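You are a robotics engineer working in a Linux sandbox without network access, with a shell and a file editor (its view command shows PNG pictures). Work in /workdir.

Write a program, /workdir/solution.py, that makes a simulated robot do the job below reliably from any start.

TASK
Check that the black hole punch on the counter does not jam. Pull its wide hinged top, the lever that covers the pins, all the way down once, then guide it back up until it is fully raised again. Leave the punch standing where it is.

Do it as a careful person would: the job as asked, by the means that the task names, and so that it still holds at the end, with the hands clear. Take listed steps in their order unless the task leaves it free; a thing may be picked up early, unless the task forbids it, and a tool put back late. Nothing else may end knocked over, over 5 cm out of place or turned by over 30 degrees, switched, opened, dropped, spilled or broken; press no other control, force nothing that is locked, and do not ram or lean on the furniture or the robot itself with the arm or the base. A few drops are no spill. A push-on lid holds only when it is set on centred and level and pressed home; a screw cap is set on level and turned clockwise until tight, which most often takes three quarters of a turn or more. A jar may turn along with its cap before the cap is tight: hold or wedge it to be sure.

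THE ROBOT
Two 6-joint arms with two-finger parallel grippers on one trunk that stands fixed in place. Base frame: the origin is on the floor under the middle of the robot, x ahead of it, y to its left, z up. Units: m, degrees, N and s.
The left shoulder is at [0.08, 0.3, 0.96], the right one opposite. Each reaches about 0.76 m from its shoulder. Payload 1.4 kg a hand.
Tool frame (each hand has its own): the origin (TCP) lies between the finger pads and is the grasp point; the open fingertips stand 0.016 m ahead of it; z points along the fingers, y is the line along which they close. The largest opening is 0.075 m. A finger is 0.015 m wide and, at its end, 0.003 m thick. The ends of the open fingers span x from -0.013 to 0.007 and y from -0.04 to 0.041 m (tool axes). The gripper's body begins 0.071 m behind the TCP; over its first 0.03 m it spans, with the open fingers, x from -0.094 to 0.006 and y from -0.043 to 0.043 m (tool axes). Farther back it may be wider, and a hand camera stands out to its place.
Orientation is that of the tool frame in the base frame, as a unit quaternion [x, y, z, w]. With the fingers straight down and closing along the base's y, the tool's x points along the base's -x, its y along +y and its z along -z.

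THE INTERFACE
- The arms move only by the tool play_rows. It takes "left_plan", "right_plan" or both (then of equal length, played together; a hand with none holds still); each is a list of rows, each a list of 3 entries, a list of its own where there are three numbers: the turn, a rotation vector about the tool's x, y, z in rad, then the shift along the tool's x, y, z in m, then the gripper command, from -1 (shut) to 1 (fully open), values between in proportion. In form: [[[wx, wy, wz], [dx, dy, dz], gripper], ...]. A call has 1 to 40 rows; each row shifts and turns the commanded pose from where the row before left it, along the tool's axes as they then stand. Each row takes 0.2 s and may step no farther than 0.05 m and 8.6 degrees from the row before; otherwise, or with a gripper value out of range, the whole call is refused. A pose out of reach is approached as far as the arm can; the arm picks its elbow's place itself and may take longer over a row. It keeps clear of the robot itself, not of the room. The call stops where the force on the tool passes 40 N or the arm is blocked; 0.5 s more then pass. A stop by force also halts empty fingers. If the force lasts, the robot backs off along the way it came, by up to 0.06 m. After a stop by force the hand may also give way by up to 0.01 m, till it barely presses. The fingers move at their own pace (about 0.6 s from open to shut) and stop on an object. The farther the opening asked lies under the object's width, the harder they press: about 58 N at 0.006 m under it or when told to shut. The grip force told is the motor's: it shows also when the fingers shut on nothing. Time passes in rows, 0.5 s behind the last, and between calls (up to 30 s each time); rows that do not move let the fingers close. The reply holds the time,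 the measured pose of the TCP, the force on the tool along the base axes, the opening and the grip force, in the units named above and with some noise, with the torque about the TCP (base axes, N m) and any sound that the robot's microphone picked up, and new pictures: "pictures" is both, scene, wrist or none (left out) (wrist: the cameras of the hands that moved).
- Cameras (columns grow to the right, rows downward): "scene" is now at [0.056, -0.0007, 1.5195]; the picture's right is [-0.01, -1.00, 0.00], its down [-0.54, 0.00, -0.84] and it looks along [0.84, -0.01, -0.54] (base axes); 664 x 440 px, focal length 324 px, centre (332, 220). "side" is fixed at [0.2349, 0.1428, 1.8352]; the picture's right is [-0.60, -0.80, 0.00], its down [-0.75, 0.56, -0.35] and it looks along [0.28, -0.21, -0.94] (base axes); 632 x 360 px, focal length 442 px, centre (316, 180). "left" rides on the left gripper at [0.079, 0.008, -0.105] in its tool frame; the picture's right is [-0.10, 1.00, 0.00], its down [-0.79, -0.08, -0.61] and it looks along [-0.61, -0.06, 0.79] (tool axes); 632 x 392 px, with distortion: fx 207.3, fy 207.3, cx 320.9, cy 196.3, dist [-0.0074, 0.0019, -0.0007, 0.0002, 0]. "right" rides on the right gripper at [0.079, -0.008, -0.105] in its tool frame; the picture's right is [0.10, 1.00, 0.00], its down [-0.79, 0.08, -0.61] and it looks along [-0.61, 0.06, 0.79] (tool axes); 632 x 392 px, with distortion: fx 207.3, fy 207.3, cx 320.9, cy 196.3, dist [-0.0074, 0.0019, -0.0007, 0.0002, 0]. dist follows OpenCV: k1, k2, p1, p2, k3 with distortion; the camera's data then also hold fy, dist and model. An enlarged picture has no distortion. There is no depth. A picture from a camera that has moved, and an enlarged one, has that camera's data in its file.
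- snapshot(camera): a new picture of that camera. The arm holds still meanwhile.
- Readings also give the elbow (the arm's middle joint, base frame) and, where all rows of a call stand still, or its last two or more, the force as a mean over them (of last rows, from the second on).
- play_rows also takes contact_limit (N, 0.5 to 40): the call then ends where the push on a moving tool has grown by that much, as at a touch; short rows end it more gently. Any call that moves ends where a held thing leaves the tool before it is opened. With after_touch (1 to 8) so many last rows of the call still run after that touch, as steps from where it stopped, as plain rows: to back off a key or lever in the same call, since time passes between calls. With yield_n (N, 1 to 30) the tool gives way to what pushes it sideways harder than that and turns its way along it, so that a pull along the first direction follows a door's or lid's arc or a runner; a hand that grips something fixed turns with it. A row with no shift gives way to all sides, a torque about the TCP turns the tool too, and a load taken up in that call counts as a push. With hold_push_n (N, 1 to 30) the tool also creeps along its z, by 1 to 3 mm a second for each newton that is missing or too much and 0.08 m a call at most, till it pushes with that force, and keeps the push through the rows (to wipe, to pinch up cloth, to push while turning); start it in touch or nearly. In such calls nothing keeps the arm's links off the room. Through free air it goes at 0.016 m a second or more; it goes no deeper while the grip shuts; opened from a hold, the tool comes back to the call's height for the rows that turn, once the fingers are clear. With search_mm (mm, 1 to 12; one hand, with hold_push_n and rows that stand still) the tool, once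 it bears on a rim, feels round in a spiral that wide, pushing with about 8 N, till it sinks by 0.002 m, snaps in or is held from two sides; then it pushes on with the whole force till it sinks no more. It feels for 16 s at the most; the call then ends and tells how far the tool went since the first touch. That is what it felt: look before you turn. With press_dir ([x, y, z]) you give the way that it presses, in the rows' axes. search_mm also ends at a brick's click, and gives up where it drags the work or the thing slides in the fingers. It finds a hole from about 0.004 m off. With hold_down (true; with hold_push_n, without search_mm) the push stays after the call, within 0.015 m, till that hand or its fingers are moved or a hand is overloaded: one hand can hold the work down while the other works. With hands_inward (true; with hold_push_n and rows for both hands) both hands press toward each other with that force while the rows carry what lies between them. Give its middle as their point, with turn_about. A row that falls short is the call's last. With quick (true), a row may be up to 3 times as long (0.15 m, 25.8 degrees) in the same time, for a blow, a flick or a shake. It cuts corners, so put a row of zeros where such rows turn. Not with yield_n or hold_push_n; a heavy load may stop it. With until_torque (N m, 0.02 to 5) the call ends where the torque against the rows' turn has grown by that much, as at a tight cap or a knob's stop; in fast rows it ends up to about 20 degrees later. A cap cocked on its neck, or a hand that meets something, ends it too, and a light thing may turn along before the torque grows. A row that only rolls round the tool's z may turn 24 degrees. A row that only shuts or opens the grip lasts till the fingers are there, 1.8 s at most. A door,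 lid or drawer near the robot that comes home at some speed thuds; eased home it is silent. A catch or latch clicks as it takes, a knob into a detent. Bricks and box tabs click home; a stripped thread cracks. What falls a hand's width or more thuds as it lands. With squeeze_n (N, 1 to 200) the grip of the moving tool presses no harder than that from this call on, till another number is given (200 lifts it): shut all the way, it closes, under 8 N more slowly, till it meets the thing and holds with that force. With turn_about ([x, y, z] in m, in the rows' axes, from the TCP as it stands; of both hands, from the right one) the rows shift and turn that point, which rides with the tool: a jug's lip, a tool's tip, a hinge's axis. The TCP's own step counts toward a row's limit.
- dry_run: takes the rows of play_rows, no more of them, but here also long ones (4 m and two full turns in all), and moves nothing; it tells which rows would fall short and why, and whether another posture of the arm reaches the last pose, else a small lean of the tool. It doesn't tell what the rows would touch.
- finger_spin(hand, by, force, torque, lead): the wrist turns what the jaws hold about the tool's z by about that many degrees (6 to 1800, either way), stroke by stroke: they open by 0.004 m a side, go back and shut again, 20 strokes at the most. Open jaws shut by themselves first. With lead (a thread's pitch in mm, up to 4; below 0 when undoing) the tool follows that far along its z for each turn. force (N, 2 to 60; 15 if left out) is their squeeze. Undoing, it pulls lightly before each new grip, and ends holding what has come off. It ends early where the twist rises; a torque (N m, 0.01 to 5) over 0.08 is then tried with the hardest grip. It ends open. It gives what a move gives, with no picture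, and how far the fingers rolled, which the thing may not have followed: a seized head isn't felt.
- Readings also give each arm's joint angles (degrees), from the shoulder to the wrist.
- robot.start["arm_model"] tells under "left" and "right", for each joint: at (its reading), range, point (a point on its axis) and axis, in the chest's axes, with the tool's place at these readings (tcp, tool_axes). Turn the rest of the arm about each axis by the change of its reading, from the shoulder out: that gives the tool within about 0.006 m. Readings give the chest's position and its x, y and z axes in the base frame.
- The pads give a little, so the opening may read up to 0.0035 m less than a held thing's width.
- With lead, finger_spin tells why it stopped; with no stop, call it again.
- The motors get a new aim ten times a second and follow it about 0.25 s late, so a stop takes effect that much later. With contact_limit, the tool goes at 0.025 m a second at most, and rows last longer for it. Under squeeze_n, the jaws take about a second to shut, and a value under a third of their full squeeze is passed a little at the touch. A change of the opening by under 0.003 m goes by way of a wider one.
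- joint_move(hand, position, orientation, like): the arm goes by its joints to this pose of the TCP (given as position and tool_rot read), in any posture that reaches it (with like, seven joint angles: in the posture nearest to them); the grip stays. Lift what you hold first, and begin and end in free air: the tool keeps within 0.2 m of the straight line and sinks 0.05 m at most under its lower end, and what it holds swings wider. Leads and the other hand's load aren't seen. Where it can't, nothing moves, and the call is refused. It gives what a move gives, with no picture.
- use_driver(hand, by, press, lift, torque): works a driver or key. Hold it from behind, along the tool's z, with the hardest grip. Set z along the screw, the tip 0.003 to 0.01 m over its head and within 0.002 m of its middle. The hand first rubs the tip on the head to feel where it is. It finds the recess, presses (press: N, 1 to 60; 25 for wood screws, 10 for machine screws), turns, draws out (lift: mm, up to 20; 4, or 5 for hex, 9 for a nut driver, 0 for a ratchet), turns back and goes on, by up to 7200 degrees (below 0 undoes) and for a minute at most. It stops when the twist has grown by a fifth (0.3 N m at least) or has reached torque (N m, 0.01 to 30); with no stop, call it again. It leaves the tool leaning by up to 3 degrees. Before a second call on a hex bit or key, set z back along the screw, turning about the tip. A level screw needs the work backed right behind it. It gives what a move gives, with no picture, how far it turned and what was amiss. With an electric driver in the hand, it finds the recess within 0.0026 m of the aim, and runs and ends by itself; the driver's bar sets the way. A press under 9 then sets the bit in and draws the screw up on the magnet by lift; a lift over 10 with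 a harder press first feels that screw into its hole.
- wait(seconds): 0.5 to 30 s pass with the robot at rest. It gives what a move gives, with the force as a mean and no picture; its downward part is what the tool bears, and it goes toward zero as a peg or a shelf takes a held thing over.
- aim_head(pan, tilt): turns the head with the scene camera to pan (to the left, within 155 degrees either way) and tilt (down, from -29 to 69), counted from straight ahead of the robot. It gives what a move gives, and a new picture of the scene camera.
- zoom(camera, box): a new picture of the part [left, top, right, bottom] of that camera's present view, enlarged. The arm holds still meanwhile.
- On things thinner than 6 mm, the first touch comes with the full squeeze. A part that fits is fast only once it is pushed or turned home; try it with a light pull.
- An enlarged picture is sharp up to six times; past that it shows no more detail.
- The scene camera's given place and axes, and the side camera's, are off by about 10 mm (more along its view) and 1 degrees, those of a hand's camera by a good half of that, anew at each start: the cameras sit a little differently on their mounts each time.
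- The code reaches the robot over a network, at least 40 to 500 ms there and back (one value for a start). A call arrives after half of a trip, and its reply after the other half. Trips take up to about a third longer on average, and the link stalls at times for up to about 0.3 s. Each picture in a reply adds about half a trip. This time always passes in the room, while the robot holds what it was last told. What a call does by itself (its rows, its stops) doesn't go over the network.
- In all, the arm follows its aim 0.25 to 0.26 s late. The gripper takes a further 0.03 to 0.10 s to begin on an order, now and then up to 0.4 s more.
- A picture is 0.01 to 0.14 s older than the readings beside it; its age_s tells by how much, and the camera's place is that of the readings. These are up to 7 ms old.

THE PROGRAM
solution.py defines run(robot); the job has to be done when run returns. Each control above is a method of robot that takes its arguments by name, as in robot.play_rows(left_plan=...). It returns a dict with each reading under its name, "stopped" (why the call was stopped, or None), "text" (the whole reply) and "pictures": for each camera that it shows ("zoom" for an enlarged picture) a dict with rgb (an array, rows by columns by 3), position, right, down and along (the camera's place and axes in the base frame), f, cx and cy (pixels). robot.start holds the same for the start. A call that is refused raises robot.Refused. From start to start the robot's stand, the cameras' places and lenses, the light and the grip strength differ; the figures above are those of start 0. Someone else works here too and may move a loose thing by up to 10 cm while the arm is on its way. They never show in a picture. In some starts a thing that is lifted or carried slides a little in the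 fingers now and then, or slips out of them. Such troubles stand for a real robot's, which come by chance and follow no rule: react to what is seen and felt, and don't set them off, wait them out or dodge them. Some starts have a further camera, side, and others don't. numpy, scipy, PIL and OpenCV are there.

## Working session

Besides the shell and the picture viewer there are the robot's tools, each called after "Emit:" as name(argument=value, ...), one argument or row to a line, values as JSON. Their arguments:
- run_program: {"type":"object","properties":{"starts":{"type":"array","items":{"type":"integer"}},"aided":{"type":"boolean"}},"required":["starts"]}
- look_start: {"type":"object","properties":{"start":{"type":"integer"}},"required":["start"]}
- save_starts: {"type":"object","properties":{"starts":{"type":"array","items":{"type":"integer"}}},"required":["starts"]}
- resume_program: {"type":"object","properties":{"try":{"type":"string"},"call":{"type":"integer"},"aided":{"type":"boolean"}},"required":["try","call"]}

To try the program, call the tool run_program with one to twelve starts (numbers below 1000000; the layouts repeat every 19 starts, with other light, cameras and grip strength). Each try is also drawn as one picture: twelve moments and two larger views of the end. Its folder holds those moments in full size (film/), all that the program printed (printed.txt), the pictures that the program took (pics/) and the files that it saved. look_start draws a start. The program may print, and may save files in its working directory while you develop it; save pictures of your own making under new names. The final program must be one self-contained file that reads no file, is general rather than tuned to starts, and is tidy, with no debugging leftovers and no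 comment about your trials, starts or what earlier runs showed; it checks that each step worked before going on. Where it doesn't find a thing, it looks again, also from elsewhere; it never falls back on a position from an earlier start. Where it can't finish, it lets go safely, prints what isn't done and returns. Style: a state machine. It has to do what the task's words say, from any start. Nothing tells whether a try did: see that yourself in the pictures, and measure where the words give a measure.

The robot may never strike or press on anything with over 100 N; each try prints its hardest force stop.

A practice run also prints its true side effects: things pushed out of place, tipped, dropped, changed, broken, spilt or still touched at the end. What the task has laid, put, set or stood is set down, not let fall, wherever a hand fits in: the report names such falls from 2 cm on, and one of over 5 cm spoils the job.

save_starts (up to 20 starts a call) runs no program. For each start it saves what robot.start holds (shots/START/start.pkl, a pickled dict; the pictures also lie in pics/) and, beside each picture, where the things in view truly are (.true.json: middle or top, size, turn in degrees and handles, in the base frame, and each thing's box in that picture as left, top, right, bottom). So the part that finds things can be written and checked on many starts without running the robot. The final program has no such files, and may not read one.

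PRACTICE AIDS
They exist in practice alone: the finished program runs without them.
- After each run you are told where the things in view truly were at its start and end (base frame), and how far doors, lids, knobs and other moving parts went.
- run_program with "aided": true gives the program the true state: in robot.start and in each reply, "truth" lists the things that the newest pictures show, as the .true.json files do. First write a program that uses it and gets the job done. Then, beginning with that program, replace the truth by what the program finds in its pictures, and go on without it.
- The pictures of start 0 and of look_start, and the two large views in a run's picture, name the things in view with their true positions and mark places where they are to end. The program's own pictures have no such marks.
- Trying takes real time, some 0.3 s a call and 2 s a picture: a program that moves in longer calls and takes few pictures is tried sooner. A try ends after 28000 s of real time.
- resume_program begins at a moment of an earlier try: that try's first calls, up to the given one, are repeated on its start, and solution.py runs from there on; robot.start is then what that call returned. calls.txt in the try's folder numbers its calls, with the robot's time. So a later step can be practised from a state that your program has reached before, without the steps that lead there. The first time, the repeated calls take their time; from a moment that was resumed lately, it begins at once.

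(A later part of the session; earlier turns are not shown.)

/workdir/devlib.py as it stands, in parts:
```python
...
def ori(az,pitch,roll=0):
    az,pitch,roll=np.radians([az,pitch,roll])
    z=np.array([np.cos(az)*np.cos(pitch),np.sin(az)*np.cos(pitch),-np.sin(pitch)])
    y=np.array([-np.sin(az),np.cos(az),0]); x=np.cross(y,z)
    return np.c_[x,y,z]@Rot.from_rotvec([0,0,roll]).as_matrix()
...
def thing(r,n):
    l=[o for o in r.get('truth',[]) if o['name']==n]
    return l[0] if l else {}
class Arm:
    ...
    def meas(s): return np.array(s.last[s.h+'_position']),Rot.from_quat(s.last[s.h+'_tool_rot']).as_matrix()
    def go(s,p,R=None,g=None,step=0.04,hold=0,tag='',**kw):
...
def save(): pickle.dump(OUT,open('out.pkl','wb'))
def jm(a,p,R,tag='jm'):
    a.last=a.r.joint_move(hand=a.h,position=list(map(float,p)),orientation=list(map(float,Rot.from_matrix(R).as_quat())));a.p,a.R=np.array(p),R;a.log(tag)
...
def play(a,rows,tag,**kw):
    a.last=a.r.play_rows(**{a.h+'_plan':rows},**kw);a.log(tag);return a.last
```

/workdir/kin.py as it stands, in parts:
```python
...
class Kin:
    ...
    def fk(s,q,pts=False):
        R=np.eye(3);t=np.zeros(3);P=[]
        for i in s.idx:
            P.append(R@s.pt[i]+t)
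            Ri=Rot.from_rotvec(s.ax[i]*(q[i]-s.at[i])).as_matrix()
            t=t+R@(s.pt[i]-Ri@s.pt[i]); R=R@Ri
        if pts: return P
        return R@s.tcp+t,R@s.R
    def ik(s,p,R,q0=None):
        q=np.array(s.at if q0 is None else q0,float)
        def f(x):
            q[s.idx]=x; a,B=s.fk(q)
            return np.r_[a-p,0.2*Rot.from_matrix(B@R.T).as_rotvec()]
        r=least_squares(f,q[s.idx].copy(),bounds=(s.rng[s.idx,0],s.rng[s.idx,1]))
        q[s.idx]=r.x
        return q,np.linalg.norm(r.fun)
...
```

View /workdir/my/z.png

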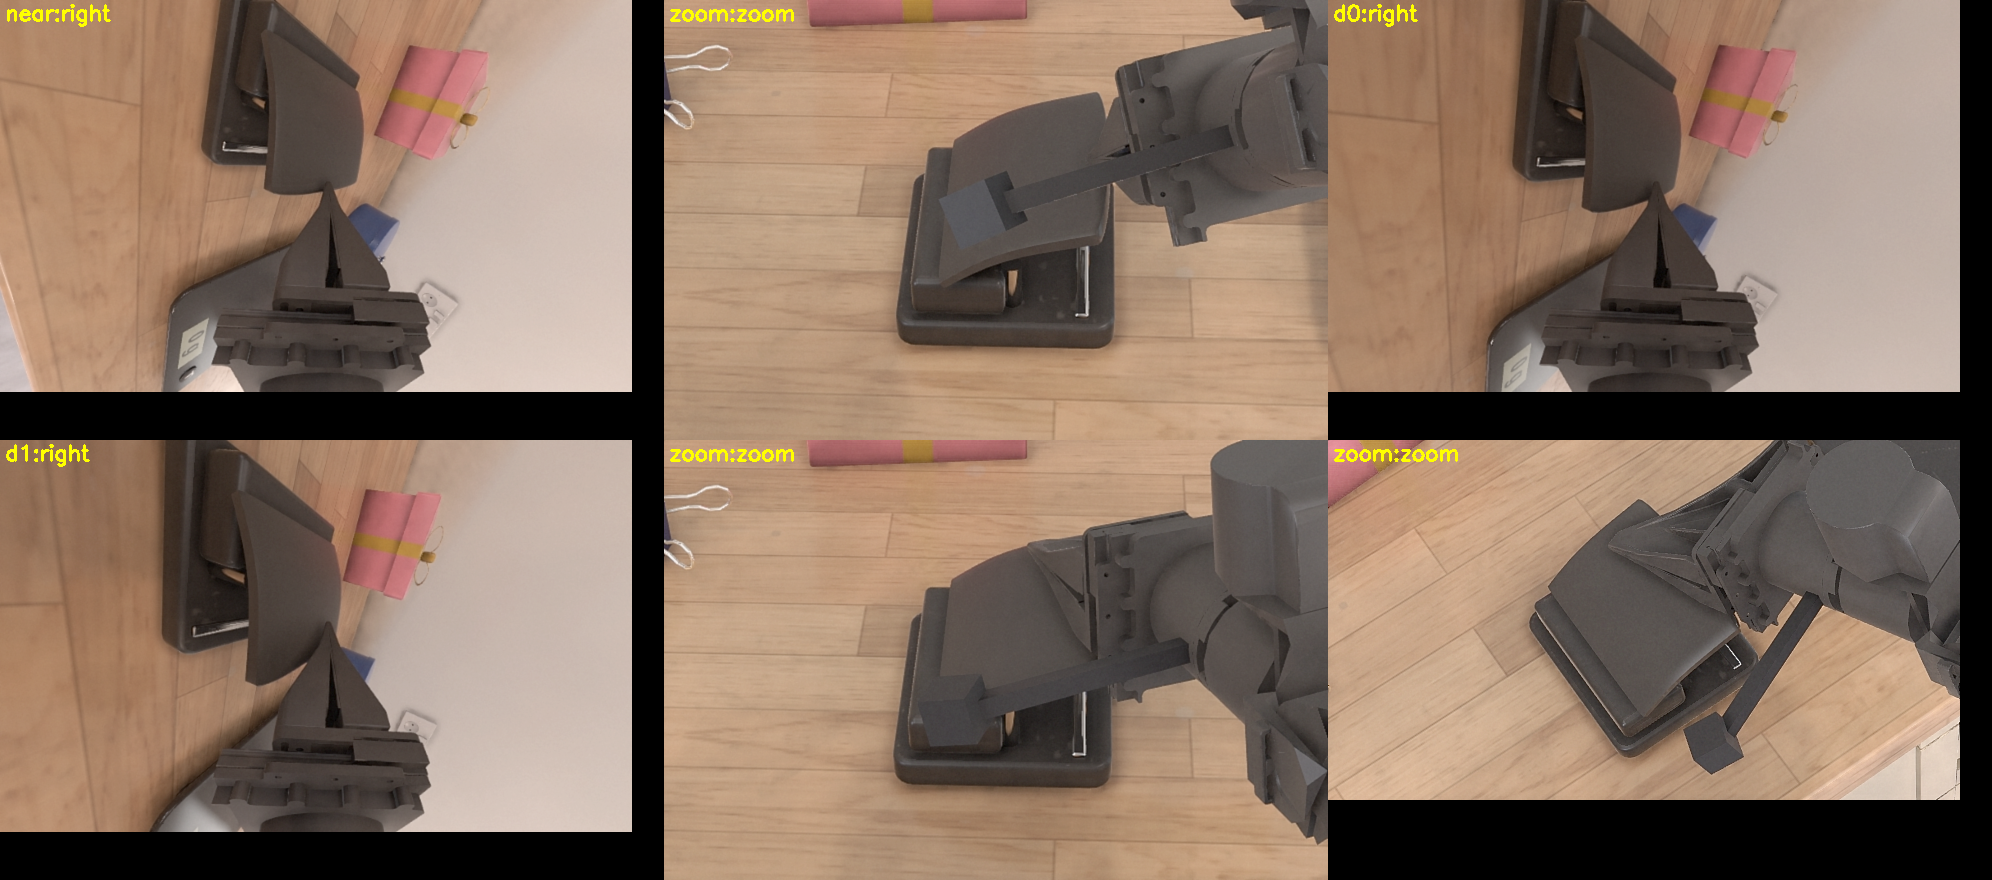

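Emit:
run_program(
  starts=[0],
  aided=true,
)

```text
start 0: the program ran to its end; ended at 21 s after 8 calls; force stops 0; side effects: punch lever is still touched; picture: runs/006_start0/film.png
truly, at the start (base frame, m): hole punch lever middle [0.67, 0.02, 0.968], turned to -0.0 degrees (shut 0.0, open 16.0); kitchen scale tare button middle [0.622, -0.275, 0.929], slid to -0.0 (shut 0.0, open 0.002); marker pen middle [0.648, 0.38, 0.919], turned -20.0 degrees; button middle [0.648, -0.5, 0.912], turned 0.0 degrees; kitchen scale middle [0.708, -0.22, 0.919], turned -90.0 degrees; hole punch middle [0.67, 0.03, 0.929], turned 0.0 degrees; wire handle middle [0.77, 0.228, 0.935], turned to 0.0 degrees (shut 0.0, open 155.0); clip jaw middle [0.784, 0.246, 0.935], turned to -0.0 degrees (shut 0.0, open 38.0); binder clip middle [0.791, 0.244, 0.935], turned 80.0 degrees; top right counter drawer middle [0.774, -0.443, 0.778], slid to 0.0 (shut 0.0, open 0.475); wire handle middle [0.805, 0.222, 0.935], turned to 0.0 degrees (shut 0.0, open 155.0); backing card middle [0.678, 0.63, 0.91], turned -85.0 degrees; thread spool middle [0.668, -0.65, 0.931], turned 0.0 degrees; small bowl middle [0.818, -0.44, 0.945], turned 0.0 degrees; right counter cupboard door middle [0.577, 0.148, 0.51], turned to 0.0 degrees (shut 0.0, open 94.0)
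truly, at the end (base frame, m): hole punch lever middle [0.67, 0.02, 0.968], turned to 0.4 degrees (shut 0.0, open 16.0); hole punch middle [0.67, 0.03, 0.929], turned 0.0 degrees; kitchen scale middle [0.708, -0.22, 0.919], turned -90.0 degrees; kitchen scale tare button middle [0.622, -0.275, 0.929], slid to -0.0 (shut 0.0, open 0.002); marker pen middle [0.648, 0.38, 0.919], turned -20.0 degrees; wire handle middle [0.77, 0.228, 0.935], turned to 0.0 degrees (shut 0.0, open 155.0); wire handle middle [0.805, 0.222, 0.935], turned to 0.0 degrees (shut 0.0, open 155.0); binder clip middle [0.791, 0.244, 0.935], turned 80.0 degrees; clip jaw middle [0.784, 0.246, 0.935], turned to -0.0 degrees (shut 0.0, open 38.0); box lid middle [0.948, 0.1, 1.007], turned -85.0 degrees; gift box middle [0.948, 0.1, 0.958], turned -85.0 degrees; lid middle [0.998, -0.22, 0.998], turned -90.0 degrees; button tin middle [0.998, -0.22, 0.952], turned -90.0 degrees; backing card middle [0.678, 0.63, 0.91], turned -85.0 degrees; right counter cupboard door middle [0.577, 0.148, 0.51], turned to 0.0 degrees (shut 0.0, open 94.0)
truly, parts that move: hole punch lever turns from 0 (shut) to 16 (open) degrees: -0 at the start, -0 to 8.1 on the way, 0.4 at the end; kitchen scale tare button slides from 0 (shut) to 2 (open) mm: -0 at the start, -0 to -0 on the way, -0 at the end; wire handle turns from 0 (shut) to 155 (open) degrees: 0 at the start, 0 to 0 on the way, 0 at the end; clip jaw turns from 0 (shut) to 38 (open) degrees: -0 at the start, -0 to -0 on the way, -0 at the end; top right counter drawer slides from 0 (shut) to 475 (open) mm: 0 at the start, 0 to 0 on the way, 0 at the end; wire handle turns from 0 (shut) to 155 (open) degrees: 0 at the start, 0 to 0 on the way, 0 at the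 end; right counter cupboard door turns from 0 (shut) to 94 (open) degrees: 0 at the start, 0 to 0 on the way, 0 at the end
up t 3.8 cmd [ 0.4182 -0.3012  1.0545] err [ 0.3  0.9 -0.7] rot [0.  0.5 0.5] F [0.3, 0.1, 0.1] lev -0.0 [0.67, 0.03, 0.929] None []
over t 7.3 cmd [ 0.6449 -0.0167  1.061 ] err [-1.2 -2.2  7.6] rot [ 0.2 -0.6  0.1] F [-11.4, -5.8, -4.8] lev -0.0 [0.67, 0.03, 0.929] [-10.67, -4.55, -4.68] []
near t 10.2 cmd [ 0.6449 -0.0167  0.991 ] err [ 7.4  2.7 17.5] rot [ 1.4 -3.1 -0.1] F [6.9, 1.6, 3.4] lev 0.0 [0.67, 0.03, 0.929] [8.81, 3.4, 3.95] []
every row is in reach
   F 3 qc [22.5 47.7  0.  58.4 30.  92.6 91.3] q [22.4 46.3  0.  57.4 26.3 91.9 91.6]
F3 t 14.1 cmd [ 0.6334 -0.0233  0.9531] err [15.3  7.4 48.2] rot [ 4.2 -7.4 -0.1] F [-1.9, -0.8, 3.0] lev 3.9 [0.67, 0.03, 0.929] [-2.1, -1.34, 3.25] []
    [22.4, 45.5, 0.0, 57.5, 24.7, 91.9, 92.1] [0.0, -0.08, 0.03]
   F 6 qc [22.5 49.2  0.  60.1 33.1 93.4 91.1] q [22.4 46.3  0.  58.1 25.6 91.9 91.6]
F6 t 17.2 cmd [ 0.6193 -0.0311  0.917 ] err [27.1 14.  77. ] rot [  6.4 -11.8   0. ] F [-1.5, -1.5, 6.1] lev 8.1 [0.67, 0.03, 0.929] [-2.43, -1.15, 6.38] []
    [22.5, 45.7, 0.0, 58.0, 25.4, 92.2, 92.1] [0.01, -0.09, 0.07]
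   F 8 qc [22.6 50.1  0.  61.2 35.1 93.9 90.9] q [22.4 46.3  0.  58.5 25.2 91.9 91.6]
F8 t 20.6 cmd [ 0.6085 -0.0369  0.8942] err [ 44.5  23.3 113.5] rot [ 10.5 -18.1  -0.4] F [0.9, 0.8, 2.4] lev 0.4 [0.67, 0.03, 0.929] [-0.7, -0.71, 8.54] ['stops so far: 1', 'stopped in row 9 (right hand): the arm was blocked (hand on something outside); the commanded pose is now the measured one']
    [22.5, 45.2, 0.0, 58.4, 22.1, 92.1, 93.1] [0.03, -0.03, 0.03]
```

```bash
cd /workdir; cat >> devlib.py <<'EOF'
def path(a,poses):
    rows=[]
    for p,R in poses:
        rows.append([list(Rot.from_matrix(a.R.T@R).as_rotvec()),list(a.R.T@(p-a.p)),a.g]);a.p,a.R=p,R
    return rows
EOF
cat > exp.py <<'EOF'
def run(robot):
    s=robot.start
    T={-0.3:1,6.4:2,8.5:3,-4.0:4}[s['head pan, tilt'][0]]
    c=np.array(thing(s,'hole punch')['centre'])+[0,0,0.015]
    a=Arm(robot,'right')
    a.go(a.p+[0.02,0,0.17],ori(0,50,30),g=-1,tag='up')
    R=ori(20,40,90)
    h=np.array(thing(s,'hole punch lever')['handles'][0])+[-0.015,0.0,0]
    a.go(h+[0,0,0.07]-0.014*R[:,2],R,hold=3,tag='over',pictures='wrist')
    h=np.array(thing(a.last,'hole punch lever')['handles'][0])+[-0.015,0.0,0]
    a.go(h+[0,0,0.0]-0.014*R[:,2],R,step=0.01,hold=3,tag='near',pictures='wrist')
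    k=Kin(s,'right');K=np.array([80,80,1,80,10,10,10.])
    def cmd(F):
        tip=h+[0,0,-0.001*F]
        q,e=k.ik(tip-0.014*R[:,2],R)
        J=np.zeros((3,7))
        for i in k.idx:
            q2=q.copy();q2[i]+=1e-5;p2,R2=k.fk(q2);J[:,i]=(p2+0.014*R2[:,2]-tip)/1e-5
        qc=q+J.T@[0,0,-F]/K
        return k.fk(qc)
    if T==1:
        play(a,path(a,[cmd(F) for F in list(range(1,17))+[16]*8+list(np.linspace(15,5,11))]),'T1',pictures='wrist')
    if T==2:
        play(a,path(a,[cmd(F) for F in (1,2,3,4,5,5,5)]),'T2a',pictures='wrist')
        for i in range(2):
            r=play(a,path(a,[cmd(5)]*40),'T2b',pictures='wrist',hold_push_n=14,hold_down=True,press_dir=list(a.R.T@(cmd(12)[0]-cmd(5)[0])/np.linalg.norm(cmd(12)[0]-cmd(5)[0])))
            if r['stopped']:break
    if T==3:
        r=play(a,path(a,[cmd(F) for F in list(range(1,19))+[17,16,15,14,13,12,11,10]]),'T3',pictures='wrist',contact_limit=12,after_touch=8)
        print(r['text'])
    if T==4:
        r=play(a,path(a,[cmd(F) for F in list(range(1,15))]),'T4',pictures='wrist')
    save()
EOF
(sed '/^if __name__/,$d' kin.py; cat devlib.py exp.py) > solution.py
```

```text
(no output)
```

Emit:
run_program(
  starts=[0,19,38,57],
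  aided=true,
)

```text
start 0: the program ran to its end; ended at 17 s after 4 calls; force stops 0; side effects: punch lever is still touched; picture: runs/007_start0/film.png
truly, at the start (base frame, m): hole punch lever middle [0.67, 0.02, 0.968], turned to -0.0 degrees (shut 0.0, open 16.0); kitchen scale tare button middle [0.622, -0.275, 0.929], slid to -0.0 (shut 0.0, open 0.002); marker pen middle [0.648, 0.38, 0.919], turned -20.0 degrees; button middle [0.648, -0.5, 0.912], turned 0.0 degrees; kitchen scale middle [0.708, -0.22, 0.919], turned -90.0 degrees; hole punch middle [0.67, 0.03, 0.929], turned 0.0 degrees; wire handle middle [0.77, 0.228, 0.935], turned to 0.0 degrees (shut 0.0, open 155.0); clip jaw middle [0.784, 0.246, 0.935], turned to -0.0 degrees (shut 0.0, open 38.0); binder clip middle [0.791, 0.244, 0.935], turned 80.0 degrees; top right counter drawer middle [0.774, -0.443, 0.778], slid to 0.0 (shut 0.0, open 0.475); wire handle middle [0.805, 0.222, 0.935], turned to 0.0 degrees (shut 0.0, open 155.0); backing card middle [0.678, 0.63, 0.91], turned -85.0 degrees; thread spool middle [0.668, -0.65, 0.931], turned 0.0 degrees; small bowl middle [0.818, -0.44, 0.945], turned 0.0 degrees; right counter cupboard door middle [0.577, 0.148, 0.51], turned to 0.0 degrees (shut 0.0, open 94.0)
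truly, at the end (base frame, m): hole punch lever middle [0.67, 0.017, 0.963], turned to 7.0 degrees (shut 0.0, open 16.0); hole punch middle [0.67, 0.03, 0.929], turned 0.0 degrees; kitchen scale middle [0.708, -0.22, 0.919], turned -90.0 degrees; kitchen scale tare button middle [0.622, -0.275, 0.929], slid to -0.0 (shut 0.0, open 0.002); marker pen middle [0.648, 0.38, 0.919], turned -20.0 degrees; wire handle middle [0.77, 0.228, 0.935], turned to 0.0 degrees (shut 0.0, open 155.0); wire handle middle [0.805, 0.222, 0.935], turned to 0.0 degrees (shut 0.0, open 155.0); binder clip middle [0.791, 0.244, 0.935], turned 80.0 degrees; clip jaw middle [0.784, 0.246, 0.935], turned to -0.0 degrees (shut 0.0, open 38.0); box lid middle [0.948, 0.1, 1.007], turned -85.0 degrees; gift box middle [0.948, 0.1, 0.958], turned -85.0 degrees; lid middle [0.998, -0.22, 0.998], turned -90.0 degrees; button tin middle [0.998, -0.22, 0.952], turned -90.0 degrees; backing card middle [0.678, 0.63, 0.91], turned -85.0 degrees; right counter cupboard door middle [0.577, 0.148, 0.51], turned to 0.0 degrees (shut 0.0, open 94.0)
truly, parts that move: hole punch lever turns from 0 (shut) to 16 (open) degrees: -0 at the start, -0 to 7 on the way, 7 at the end; kitchen scale tare button slides from 0 (shut) to 2 (open) mm: -0 at the start, -0 to -0 on the way, -0 at the end; wire handle turns from 0 (shut) to 155 (open) degrees: 0 at the start, 0 to 0 on the way, 0 at the end; clip jaw turns from 0 (shut) to 38 (open) degrees: -0 at the start, -0 to -0 on the way, -0 at the end; top right counter drawer slides from 0 (shut) to 475 (open) mm: 0 at the start, 0 to 0 on the way, 0 at the end; wire handle turns from 0 (shut) to 155 (open) degrees: 0 at the start, 0 to 0 on the way, 0 at the end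; right counter cupboard door turns from 0 (shut) to 94 (open) degrees: 0 at the start, 0 to 0 on the way, 0 at the end
up t 2.1 cmd [ 0.4182 -0.3012  1.0545] err [ 0.7  1.2 -0.6] rot [0.2 0.6 0.7] F [4.5, 0.5, 4.1] lev -0.0 [0.67, 0.03, 0.929] None []
over t 5.6 cmd [ 0.6449 -0.0107  1.061 ] err [ 0.5 -2.4  9.6] rot [ 0.5 -1.   0.2] F [-7.2, -3.0, -3.2] lev -0.0 [0.67, 0.03, 0.929] [-8.59, -3.74, -3.34] []
near t 8.7 cmd [ 0.6449 -0.0107  0.991 ] err [ 8.1  1.1 17.4] rot [ 1.5 -3.  -0. ] F [7.6, 2.6, 4.5] lev 0.3 [0.67, 0.03, 0.929] [9.47, 3.27, 3.76] []
T1 t 17.0 cmd [ 0.6243 -0.0225  0.9285] err [24.3  9.3 67.9] rot [  5.7 -10.4  -0.6] F [-4.0, -1.6, 3.9] lev 7.0 [0.67, 0.03, 0.929] None ['heard: thud']

start 19: the program ran to its end; ended at 19 s after 5 calls; force stops 0; side effects: punch lever is still touched; picture: runs/007_start19/film.png
truly, at the start (base frame, m): hole punch lever middle [0.67, 0.02, 0.968], turned to -0.0 degrees (shut 0.0, open 16.0); kitchen scale tare button middle [0.622, -0.275, 0.929], slid to -0.0 (shut 0.0, open 0.002); marker pen middle [0.648, 0.38, 0.919], turned -20.0 degrees; kitchen scale middle [0.708, -0.22, 0.919], turned -90.0 degrees; button middle [0.648, -0.5, 0.912], turned 0.0 degrees; hole punch middle [0.67, 0.03, 0.929], turned 0.0 degrees; wire handle middle [0.77, 0.228, 0.935], turned to 0.0 degrees (shut 0.0, open 155.0); clip jaw middle [0.784, 0.246, 0.935], turned to -0.0 degrees (shut 0.0, open 38.0); binder clip middle [0.791, 0.244, 0.935], turned 80.0 degrees; top right counter drawer middle [0.774, -0.443, 0.778], slid to 0.0 (shut 0.0, open 0.475); backing card middle [0.678, 0.63, 0.91], turned -85.0 degrees; right counter cupboard door middle [0.577, 0.148, 0.51], turned to 0.0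 degrees (shut 0.0, open 94.0); thread spool middle [0.668, -0.65, 0.931], turned 0.0 degrees; small bowl middle [0.818, -0.44, 0.945], turned 0.0 degrees
truly, at the end (base frame, m): hole punch lever middle [0.67, 0.02, 0.967], turned to 0.7 degrees (shut 0.0, open 16.0); hole punch middle [0.67, 0.031, 0.929], turned 0.0 degrees; kitchen scale middle [0.708, -0.22, 0.919], turned -90.0 degrees; marker pen middle [0.648, 0.38, 0.919], turned -20.0 degrees; kitchen scale tare button middle [0.622, -0.275, 0.929], slid to -0.0 (shut 0.0, open 0.002); wire handle middle [0.77, 0.228, 0.935], turned to 0.0 degrees (shut 0.0, open 155.0); binder clip middle [0.791, 0.244, 0.935], turned 80.0 degrees; clip jaw middle [0.784, 0.246, 0.935], turned to -0.0 degrees (shut 0.0, open 38.0); box lid middle [0.948, 0.1, 1.007], turned -85.0 degrees; gift box middle [0.948, 0.1, 0.958], turned -85.0 degrees; lid middle [0.998, -0.22, 0.998], turned -90.0 degrees; button tin middle [0.998, -0.22, 0.952], turned -90.0 degrees; backing card middle [0.678, 0.63, 0.91], turned -85.0 degrees; right counter cupboard door middle [0.577, 0.148, 0.51], turned to 0.0 degrees (shut 0.0, open 94.0)
truly, parts that move: hole punch lever turns from 0 (shut) to 16 (open) degrees: -0 at the start, -0 to 7.5 on the way, 0.7 at the end; kitchen scale tare button slides from 0 (shut) to 2 (open) mm: -0 at the start, -0 to -0 on the way, -0 at the end; wire handle turns from 0 (shut) to 155 (open) degrees: 0 at the start, 0 to 0 on the way, 0 at the end; clip jaw turns from 0 (shut) to 38 (open) degrees: -0 at the start, -0 to -0 on the way, -0 at the end; top right counter drawer slides from 0 (shut) to 475 (open) mm: 0 at the start, 0 to 0 on the way, 0 at the end; right counter cupboard door turns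 from 0 (shut) to 94 (open) degrees: 0 at the start, 0 to 0 on the way, 0 at the end
up t 2.0 cmd [ 0.4186 -0.2998  1.0555] err [ 1.4  0.6 -1.3] rot [0.2 0.7 0.7] F [5.9, 0.7, 3.1] lev -0.0 [0.67, 0.03, 0.929] None []
over t 5.2 cmd [ 0.6449 -0.0107  1.061 ] err [ 0.5 -3.7  5.5] rot [ 0.3 -0.5  0.1] F [-11.6, -5.0, -4.7] lev -0.0 [0.67, 0.03, 0.929] [-9.55, -4.49, -3.68] []
near t 7.8 cmd [ 0.6449 -0.0107  0.991 ] err [ 7.5  0.8 17.6] rot [ 1.3 -3.  -0.1] F [8.3, 3.4, 4.1] lev 0.1 [0.67, 0.03, 0.929] [9.17, 3.77, 4.21] []
T2a t 9.9 cmd [ 0.6237 -0.0233  0.9272] err [26.  12.1 68.6] rot [  6.  -10.8   0.1] F [2.7, 1.7, 7.1] lev 7.5 [0.67, 0.03, 0.929] [2.78, 0.8, 7.22] []
T2b t 19.1 cmd [ 0.6237 -0.0233  0.9272] err [21.3 11.1 80.6] rot [ 13.4 -24.4  -0.3] F [-2.6, -0.5, 2.3] lev -0.0 [0.67, 0.031, 0.929] [5.42, 2.28, 9.68] ['stops so far: 1', 'stopped in row 40 (right hand): the arm was blocked (hand on something outside); the commanded pose is now the measured one']

start 38: the program ran to its end; ended at 17 s after 4 calls; force stops 0; side effects: none; picture: runs/007_start38/film.png
truly, at the start (base frame, m): hole punch lever middle [0.67, 0.02, 0.968], turned to -0.0 degrees (shut 0.0, open 16.0); kitchen scale tare button middle [0.622, -0.275, 0.929], slid to -0.0 (shut 0.0, open 0.002); marker pen middle [0.648, 0.38, 0.919], turned -20.0 degrees; button middle [0.648, -0.5, 0.912], turned 0.0 degrees; kitchen scale middle [0.708, -0.22, 0.919], turned -90.0 degrees; hole punch middle [0.67, 0.03, 0.929], turned 0.0 degrees; wire handle middle [0.77, 0.228, 0.935], turned to 0.0 degrees (shut 0.0, open 155.0); clip jaw middle [0.784, 0.246, 0.935], turned to -0.0 degrees (shut 0.0, open 38.0); binder clip middle [0.791, 0.244, 0.935], turned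 80.0 degrees; top right counter drawer middle [0.774, -0.443, 0.778], slid to 0.0 (shut 0.0, open 0.475); wire handle middle [0.805, 0.222, 0.935], turned to 0.0 degrees (shut 0.0, open 155.0); backing card middle [0.678, 0.63, 0.91], turned -85.0 degrees; thread spool middle [0.668, -0.65, 0.931], turned 0.0 degrees; right counter cupboard door middle [0.577, 0.148, 0.51], turned to 0.0 degrees (shut 0.0, open 94.0); small bowl middle [0.818, -0.44, 0.945], turned 0.0 degrees
truly, at the end (base frame, m): hole punch lever middle [0.67, 0.02, 0.968], turned to -0.0 degrees (shut 0.0, open 16.0); hole punch middle [0.67, 0.031, 0.929], turned 0.0 degrees; wire handle middle [0.77, 0.228, 0.935], turned to 0.0 degrees (shut 0.0, open 155.0); wire handle middle [0.805, 0.222, 0.935], turned to 0.0 degrees (shut 0.0, open 155.0); kitchen scale middle [0.708, -0.22, 0.919], turned -90.0 degrees; box lid middle [0.948, 0.1, 1.007], turned -85.0 degrees; binder clip middle [0.791, 0.244, 0.935], turned 80.0 degrees; clip jaw middle [0.784, 0.246, 0.935], turned to -0.0 degrees (shut 0.0, open 38.0); marker pen middle [0.648, 0.38, 0.919], turned -20.0 degrees; gift box middle [0.948, 0.1, 0.958], turned -85.0 degrees; kitchen scale tare button middle [0.622, -0.275, 0.929], slid to -0.0 (shut 0.0, open 0.002); lid middle [0.998, -0.22, 0.998], turned -90.0 degrees; button tin middle [0.998, -0.22, 0.952], turned -90.0 degrees; backing card middle [0.678, 0.63, 0.91], turned -85.0 degrees; right counter cupboard door middle [0.577, 0.148, 0.51], turned to 0.0 degrees (shut 0.0, open 94.0)
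truly, parts that move: hole punch lever turns from 0 (shut) to 16 (open) degrees: -0 at the start, -0 to -0 on the way, -0 at the end; kitchen scale tare button slides from 0 (shut) to 2 (open) mm: -0 at the start, -0 to -0 on the way, -0 at the end; wire handle turns from 0 (shut) to 155 (open) degrees: 0 at the start, 0 to 0 on the way, 0 at the end; clip jaw turns from 0 (shut) to 38 (open) degrees: -0 at the start, -0 to -0 on the way, -0 at the end; top right counter drawer slides from 0 (shut) to 475 (open) mm: 0 at the start, 0 to 0 on the way, 0 at the end; wire handle turns from 0 (shut) to 155 (open) degrees: 0 at the start, 0 to 0 on the way, 0 at the end; right counter cupboard door turns from 0 (shut) to 94 (open) degrees: 0 at the start, 0 to 0 on the way, 0 at the end
up t 2.0 cmd [ 0.4182 -0.3012  1.0544] err [-0.5  1.5 -0.6] rot [0.3 0.7 0.6] F [0.9, 0.8, -0.9] lev -0.0 [0.67, 0.03, 0.929] None []
over t 5.2 cmd [ 0.6449 -0.0107  1.061 ] err [-2.2 -3.8 -5.1] rot [-0.4  0.6  0.1] F [-6.4, -3.2, -4.5] lev -0.0 [0.67, 0.03, 0.929] [-9.11, -4.42, -4.07] []
near t 7.9 cmd [ 0.6449 -0.0107  0.991 ] err [ 7.4  1.3 17.8] rot [ 1.4 -3.1 -0. ] F [7.1, 2.5, 3.5] lev -0.0 [0.67, 0.03, 0.929] [8.54, 2.92, 3.67] []
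T3 t 16.4 cmd [ 0.5968 -0.0374  0.872 ] err [105.7  50.  193.6] rot [ 18.4 -32.7  -0.6] F [-12.9, -6.1, -4.3] lev -0.0 [0.67, 0.031, 0.929] None ['a touch in row 11; it went on from row 19']
time: 16.4
left_position: [0.394, 0.2997, 0.8865]
left_tool_rot: [0.005, 1.0, 0.003, -0.006]
left_ft_force: [-0.3, -0.2, -0.2]
left_ft_torque: [-0.02, -0.02, 0.01]
left_width: 0.075
left_grip_force: 0.1
left_joint angles: [0.3, 26.7, 0.0, 93.1, 60.9, 90.4, -0.3]
left_elbow: [0.1989, 0.299, 1.196]
right_position: [0.7025, 0.0126, 1.0656]
right_tool_rot: [0.497, 0.672, 0.46, 0.3]
right_ft_force: [-12.9, -6.1, -4.3]
right_ft_torque: [0.05, -0.14, -0.04]
right_width: 0.0
right_grip_force: 39.3
right_joint angles: [23.0, 58.7, 0.0, 31.1, 23.6, 92.4, 94.4]
right_elbow: [0.2861, -0.204, 1.0971]
right joints allow a turn about the tool's z of: [20.0, -10.0]
a touch in row 11; it went on from row 19
chest position: [0.0, -0.0001, 0.9602]
chest axes: [[1.0, 0.0, 0.0], [0.0, 1.0, 0.0], [0.0, 0.0, 1.0]]
head pan, tilt: [8.5, 53.6]

start 57: the program ran to its end; ended at 12 s after 4 calls; force stops 0; side effects: punch lever is still touched; picture: runs/007_start57/film.png
truly, at the start (base frame, m): hole punch lever middle [0.67, 0.02, 0.968], turned to -0.0 degrees (shut 0.0, open 16.0); kitchen scale tare button middle [0.622, -0.275, 0.929], slid to -0.0 (shut 0.0, open 0.002); marker pen middle [0.648, 0.38, 0.919], turned -20.0 degrees; button middle [0.648, -0.5, 0.912], turned 0.0 degrees; kitchen scale middle [0.708, -0.22, 0.919], turned -90.0 degrees; hole punch middle [0.67, 0.03, 0.929], turned 0.0 degrees; wire handle middle [0.77, 0.228, 0.935], turned to 0.0 degrees (shut 0.0, open 155.0); clip jaw middle [0.784, 0.246, 0.935], turned to -0.0 degrees (shut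 0.0, open 38.0); binder clip middle [0.791, 0.244, 0.935], turned 80.0 degrees; top right counter drawer middle [0.774, -0.443, 0.778], slid to 0.0 (shut 0.0, open 0.475); wire handle middle [0.805, 0.222, 0.935], turned to 0.0 degrees (shut 0.0, open 155.0); backing card middle [0.678, 0.63, 0.91], turned -85.0 degrees; thread spool middle [0.668, -0.65, 0.931], turned 0.0 degrees; small bowl middle [0.818, -0.44, 0.945], turned 0.0 degrees; right counter cupboard door middle [0.577, 0.148, 0.51], turned to 0.0 degrees (shut 0.0, open 94.0)
truly, at the end (base frame, m): hole punch lever middle [0.67, 0.02, 0.967], turned to 1.6 degrees (shut 0.0, open 16.0); hole punch middle [0.67, 0.031, 0.929], turned 0.0 degrees; kitchen scale middle [0.708, -0.22, 0.919], turned -90.0 degrees; marker pen middle [0.648, 0.38, 0.919], turned -20.0 degrees; kitchen scale tare button middle [0.622, -0.275, 0.929], slid to -0.0 (shut 0.0, open 0.002); wire handle middle [0.77, 0.228, 0.935], turned to 0.0 degrees (shut 0.0, open 155.0); wire handle middle [0.805, 0.222, 0.935], turned to 0.0 degrees (shut 0.0, open 155.0); binder clip middle [0.791, 0.244, 0.935], turned 80.0 degrees; clip jaw middle [0.784, 0.246, 0.935], turned to -0.0 degrees (shut 0.0, open 38.0); box lid middle [0.948, 0.1, 1.007], turned -85.0 degrees; gift box middle [0.948, 0.1, 0.958], turned -85.0 degrees; lid middle [0.998, -0.22, 0.998], turned -90.0 degrees; button tin middle [0.998, -0.22, 0.952], turned -90.0 degrees; backing card middle [0.678, 0.63, 0.91], turned -85.0 degrees; right counter cupboard door middle [0.577, 0.148, 0.51], turned to 0.0 degrees (shut 0.0, open 94.0)
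truly, parts that move: hole punch lever turns from 0 (shut) to 16 (open) degrees: -0 at the start, -0 to 1.6 on the way, 1.6 at the end; kitchen scale tare button slides from 0 (shut) to 2 (open) mm: -0 at the start, -0 to -0 on the way, -0 at the end; wire handle turns from 0 (shut) to 155 (open) degrees: 0 at the start, 0 to 0 on the way, 0 at the end; clip jaw turns from 0 (shut) to 38 (open) degrees: -0 at the start, -0 to -0 on the way, -0 at the end; top right counter drawer slides from 0 (shut) to 475 (open) mm: 0 at the start, 0 to 0 on the way, 0 at the end; wire handle turns from 0 (shut) to 155 (open) degrees: 0 at the start, 0 to 0 on the way, 0 at the end; right counter cupboard door turns from 0 (shut) to 94 (open) degrees: 0 at the start, 0 to 0 on the way, 0 at the end
up t 2.0 cmd [ 0.4178 -0.303   1.0544] err [ 2.1  0.3 -2.3] rot [-0.3  0.4  0.7] F [2.3, 0.4, 0.1] lev -0.0 [0.67, 0.03, 0.929] None []
over t 5.1 cmd [ 0.6449 -0.0107  1.061 ] err [ 1.1 -2.2  6.9] rot [ 0.2 -0.9  0.1] F [-10.5, -4.3, -4.6] lev -0.0 [0.67, 0.03, 0.929] [-7.9, -3.74, -3.14] []
near t 7.8 cmd [ 0.6449 -0.0107  0.991 ] err [10.7  2.5 16.4] rot [ 1.3 -3.4  0. ] F [11.1, 4.4, 4.4] lev 1.0 [0.67, 0.03, 0.929] [10.66, 4.21, 4.67] []
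T4 t 11.8 cmd [ 0.5683 -0.0537  0.8288] err [ 84.5  43.7 176.7] rot [ 18.1 -29.7  -0.9] F [-7.8, -2.2, 0.5] lev 1.3 [0.67, 0.031, 0.929] None ['heard: thud', 'stops so far: 1', 'stopped in row 14 (right hand): the arm was blocked (hand on something outside); the commanded pose is now the measured one']
```

```bash
cd /workdir; ls runs/007_start0/film; cat runs/007_start0/calls.txt; python3 - <<'EOF'
import pickle,numpy as np
from kin import *
np.set_printoptions(precision=2,suppress=True,linewidth=200)
o=pickle.load(open('runs/006_start0/out.pkl','rb'))
k=Kin(pickle.load(open('shots/0/start.pkl','rb')),'right')
qc={'F3':[22.5,47.7,0.,58.4,30.,92.6,91.3],'F6':[22.5,49.2,0.,60.1,33.1,93.4,91.1]}
for t,r in o:
    q=np.radians(r['right_joint angles']);p,R=k.fk(q)
    J=np.zeros((6,7))
    for i in k.idx:
        q2=q.copy();q2[i]+=1e-5;p2,R2=k.fk(q2);J[:3,i]=(p2-p)/1e-5;J[3:,i]=Rot.from_matrix(R2@R.T).as_rotvec()/1e-5
    tau=J.T@np.r_[r.get('right_mean force',r['right_ft_force']),r['right_ft_torque']]
    print(t,1000*(p-r['right_position']),tau, (np.array(qc[t])-r['right_joint angles']) if t in qc else '')
EOF
```

```text
00_0s.png
01_0s.png
02_6s.png
03_6s.png
04_6s.png
05_6s.png
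06_17s.png
07_17s.png
08_17s.png
09_17s.png
10_17s.png
11_17s.png
1 2.1 s play_rows
2 5.6 s play_rows
3 8.7 s play_rows
4 17.0 s play_rows
up [-0.23 -0.26 -0.12] [-0.   -0.03  0.   -0.11 -0.1   0.07 -0.01] 
over [-0.08 -0.39 -0.25] [ 0.36  1.61  0.    2.54  2.58 -0.2  -0.51] 
near [-0.34 -0.05 -0.02] [-0.48 -2.01  0.   -2.99 -2.07  0.23  0.34] 
F3 [-0.07  0.14  0.59] [-0.16 -2.23  0.   -1.17 -0.34 -0.08  0.01] [ 0.1  2.2  0.   0.9  5.3  0.7 -0.8]
F6 [-0.53  0.48 -0.63] [ 0.08 -4.2   0.   -2.49 -0.88 -0.25  0.08] [ 0.   3.5  0.   2.1  7.7  1.2 -1. ]
F8 [-0.38  0.06 -0.12] [-0.19 -5.52  0.   -3.75 -1.6  -0.19  0.28] 
```

```bash
cd /workdir; cat > exp.py <<'EOF'
def run(robot):
    s=robot.start
    a=Arm(robot,'left')
    a.go(a.p+[0.02,0,0.17],ori(0,50,30),g=-1,tag='up')
    k=Kin(s,'left');K=np.array([80,80,1,80,10,10,10.])
    h=np.array([0.60,0.2,0.91])
    for pitch,tilt in ((60,0),(60,28),(30,0)):
        R=ori(-14,pitch,90)
        jm(a,h+[0,0,0.09]-0.014*R[:,2],ori(-14,min(pitch,50),90))
        a.go(h+[0,0,0.0]-0.014*R[:,2],R,step=0.01,hold=3,tag='near')
        d=np.sin(np.radians(tilt))*np.array([0.97,-0.24,0])+np.cos(np.radians(tilt))*np.array([0,0,-1])
        q=np.radians(a.last['left_joint angles']);p,R=k.fk(q);tip=p+0.014*R[:,2]
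        J=np.zeros((3,7))
        for i in k.idx:
            q2=q.copy();q2[i]+=1e-5;p2,R2=k.fk(q2);J[:,i]=(p2+0.014*R2[:,2]-tip)/1e-5
        for F in np.arange(7,24,0.7):
            qc=q+J.T@d*F/K
            r=a.go(*k.fk(qc),step=0.01,hold=2,tag=f'F{F:.1f}')
            print('    dq',(np.degrees(qc)-r['left_joint angles']).round(1),'pos',round(np.linalg.norm(a.p-a.meas()[0]),4),'ang',np.degrees(Rot.from_matrix(a.R.T@a.meas()[1]).magnitude()).round(1))
            if r['stopped']: break
        a.p,a.R=a.meas() if r['stopped'] else (a.p,a.R)
        a.go(h+[0,0,0.09]-0.014*R[:,2],ori(-14,40,90),step=0.02,tag='up')
    save()
EOF
(sed '/^if __name__/,$d' kin.py; cat devlib.py exp.py) > solution.py
```

```text
(no output)
```

Emit:
run_program(
  starts=[0],
  aided=true,
)

```text
start 0: the program ran to its end; ended at 91 s after 53 calls; force stops 0; side effects: none; picture: runs/008_start0/film.png
truly, at the start (base frame, m): hole punch lever middle [0.67, 0.02, 0.968], turned to -0.0 degrees (shut 0.0, open 16.0); kitchen scale tare button middle [0.622, -0.275, 0.929], slid to -0.0 (shut 0.0, open 0.002); marker pen middle [0.648, 0.38, 0.919], turned -20.0 degrees; button middle [0.648, -0.5, 0.912], turned 0.0 degrees; kitchen scale middle [0.708, -0.22, 0.919], turned -90.0 degrees; hole punch middle [0.67, 0.03, 0.929], turned 0.0 degrees; wire handle middle [0.77, 0.228, 0.935], turned to 0.0 degrees (shut 0.0, open 155.0); clip jaw middle [0.784, 0.246, 0.935], turned to -0.0 degrees (shut 0.0, open 38.0); binder clip middle [0.791, 0.244, 0.935], turned 80.0 degrees; top right counter drawer middle [0.774, -0.443, 0.778], slid to 0.0 (shut 0.0, open 0.475); wire handle middle [0.805, 0.222, 0.935], turned to 0.0 degrees (shut 0.0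, open 155.0); backing card middle [0.678, 0.63, 0.91], turned -85.0 degrees; thread spool middle [0.668, -0.65, 0.931], turned 0.0 degrees; small bowl middle [0.818, -0.44, 0.945], turned 0.0 degrees; right counter cupboard door middle [0.577, 0.148, 0.51], turned to 0.0 degrees (shut 0.0, open 94.0)
truly, at the end (base frame, m): hole punch lever middle [0.67, 0.02, 0.968], turned to -0.0 degrees (shut 0.0, open 16.0); wire handle middle [0.77, 0.228, 0.935], turned to 0.0 degrees (shut 0.0, open 155.0); hole punch middle [0.67, 0.03, 0.929], turned 0.0 degrees; marker pen middle [0.648, 0.38, 0.919], turned -20.0 degrees; clip jaw middle [0.784, 0.246, 0.935], turned to -0.0 degrees (shut 0.0, open 38.0); binder clip middle [0.791, 0.244, 0.935], turned 80.0 degrees; kitchen scale tare button middle [0.622, -0.275, 0.929], slid to -0.0 (shut 0.0, open 0.002); wire handle middle [0.805, 0.222, 0.935], turned to 0.0 degrees (shut 0.0, open 155.0); button middle [0.648, -0.5, 0.912], turned 0.0 degrees; kitchen scale middle [0.708, -0.22, 0.919], turned -90.0 degrees; box lid middle [0.948, 0.1, 1.007], turned -85.0 degrees; gift box middle [0.948, 0.1, 0.958], turned -85.0 degrees; top right counter drawer middle [0.774, -0.443, 0.778], slid to 0.0 (shut 0.0, open 0.475); thread spool middle [0.668, -0.65, 0.931], turned 0.0 degrees; small bowl middle [0.818, -0.44, 0.945], turned 0.0 degrees; backing card middle [0.678, 0.63, 0.91], turned -85.0 degrees
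truly, parts that move: hole punch lever turns from 0 (shut) to 16 (open) degrees: -0 at the start, -0 to -0 on the way, -0 at the end; kitchen scale tare button slides from 0 (shut) to 2 (open) mm: -0 at the start, -0 to -0 on the way, -0 at the end; wire handle turns from 0 (shut) to 155 (open) degrees: 0 at the start, 0 to 0 on the way, 0 at the end; clip jaw turns from 0 (shut) to 38 (open) degrees: -0 at the start, -0 to -0 on the way, -0 at the end; top right counter drawer slides from 0 (shut) to 475 (open) mm: 0 at the start, 0 to 0 on the way, 0 at the end; wire handle turns from 0 (shut) to 155 (open) degrees: 0 at the start, 0 to 0 on the way, 0 at the end; right counter cupboard door turns from 0 (shut) to 94 (open) degrees: 0 at the start, 0 to 0 on the way, 0 at the end
, 16.09] ['stops so far: 1']
    dq [ 0.1  6.1  0.   2.7  1.6 -4.4  0.3] pos 0.0805 ang 11.2
F22.4 t 70.1 cmd [0.5584 0.1912 0.8384] err [31.1  5.9 77.1] rot [  1.3 -11.2   1.6] F [-11.1, 2.3, 16.7] lev -0.0 [0.67, 0.03, 0.929] [-11.4, 2.47, 16.01] ['stops so far: 1']
    dq [ 0.   6.2  0.   3.   1.4 -4.6  0.4] pos 0.0833 ang 11.4
F23.1 t 71.5 cmd [0.557  0.191  0.8358] err [32.6  6.  79.7] rot [  1.3 -11.8   1.6] F [-7.6, 1.1, 19.0] lev -0.0 [0.67, 0.03, 0.929] [-6.12, 1.33, 18.64] ['stops so far: 1']
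    dq [ 0.   6.4  0.   2.9  1.6 -4.7  0.4] pos 0.0863 ang 12.0
F23.8 t 73.0 cmd [0.5557 0.1907 0.8332] err [33.8  6.2 82.2] rot [  1.4 -12.2   1.7] F [-8.9, 3.2, 18.4] lev -0.0 [0.67, 0.03, 0.929] [-9.9, 1.98, 18.06] ['stops so far: 1']
    dq [ 0.1  6.7  0.   3.1  1.6 -4.9  0.4] pos 0.0891 ang 12.4
up t 76.0 cmd [0.5931 0.2017 1.012 ] err [ 1.  -0.6 -3.4] rot [-0.2  0.6 -0.1] F [1.2, -0.8, 1.3] lev -0.0 [0.67, 0.03, 0.929] None ['stops so far: 1']
jm t 77.2 cmd [0.5882 0.2029 1.007 ] err [ 1.8 -0.9 -4.5] rot [-0.1  0.6 -0.1] F [6.3, -2.3, 0.4] lev -0.0 [0.67, 0.03, 0.929] None ['stops so far: 1']
near t 80.6 cmd [0.5882 0.2029 0.917 ] err [ 0.4 -0.1  5.9] rot [-0.4 -0.3 -0.1] F [0.1, -0.4, 3.0] lev -0.0 [0.67, 0.03, 0.929] [0.0, -0.26, 2.35] ['stops so far: 1']
F7.0 t 83.4 cmd [0.5522 0.2101 0.8549] err [28.9 -6.6 52.8] rot [ -1.4 -10.6  -0.1] F [0.8, 0.3, 5.2] lev -0.0 [0.67, 0.03, 0.929] [0.19, 0.09, 5.29] ['stops so far: 1']
    dq [-0.1  2.2  0.   1.4  7.  -0.7  1.1] pos 0.0606 ang 10.7
F7.7 t 84.9 cmd [0.548  0.211  0.8486] err [33.1 -7.  58.8] rot [ -1.8 -12.   -0.2] F [-0.4, -0.4, 5.9] lev -0.0 [0.67, 0.03, 0.929] [-0.67, 0.05, 6.5] ['stops so far: 1']
    dq [-0.   2.5  0.   1.6  7.9 -0.7  1.3] pos 0.0679 ang 12.1
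F8.4 t 86.5 cmd [0.5436 0.2119 0.8424] err [37.3 -8.1 64.8] rot [ -1.9 -13.1  -0.4] F [0.6, -0.1, 6.5] lev -0.0 [0.67, 0.03, 0.929] [1.42, -0.42, 7.24] ['stops so far: 1']
    dq [-0.   2.8  0.   1.8  8.8 -0.8  1.4] pos 0.0752 ang 13.3
F9.1 t 88.4 cmd [0.5391 0.2129 0.8364] err [45.9 -9.4 78. ] rot [ -2.3 -16.5  -0.4] F [-0.7, -0.2, 0.0] lev -0.0 [0.67, 0.03, 0.929] [-1.62, 0.5, 7.5] ['stops so far: 2', 'stopped in row 3 (left hand): the arm was blocked (hand on something outside); the commanded pose is now the measured one']
    dq [-0.   3.   0.   2.  11.4 -1.1  1.9] pos 0.091 ang 16.6
up t 90.5 cmd [0.5882 0.203  1.0069] err [ -2.3   0.5 -18.4] rot [0.5 2.7 0.1] F [-3.2, 0.8, -4.3] lev -0.0 [0.67, 0.03, 0.929] None ['stops so far: 2']
```

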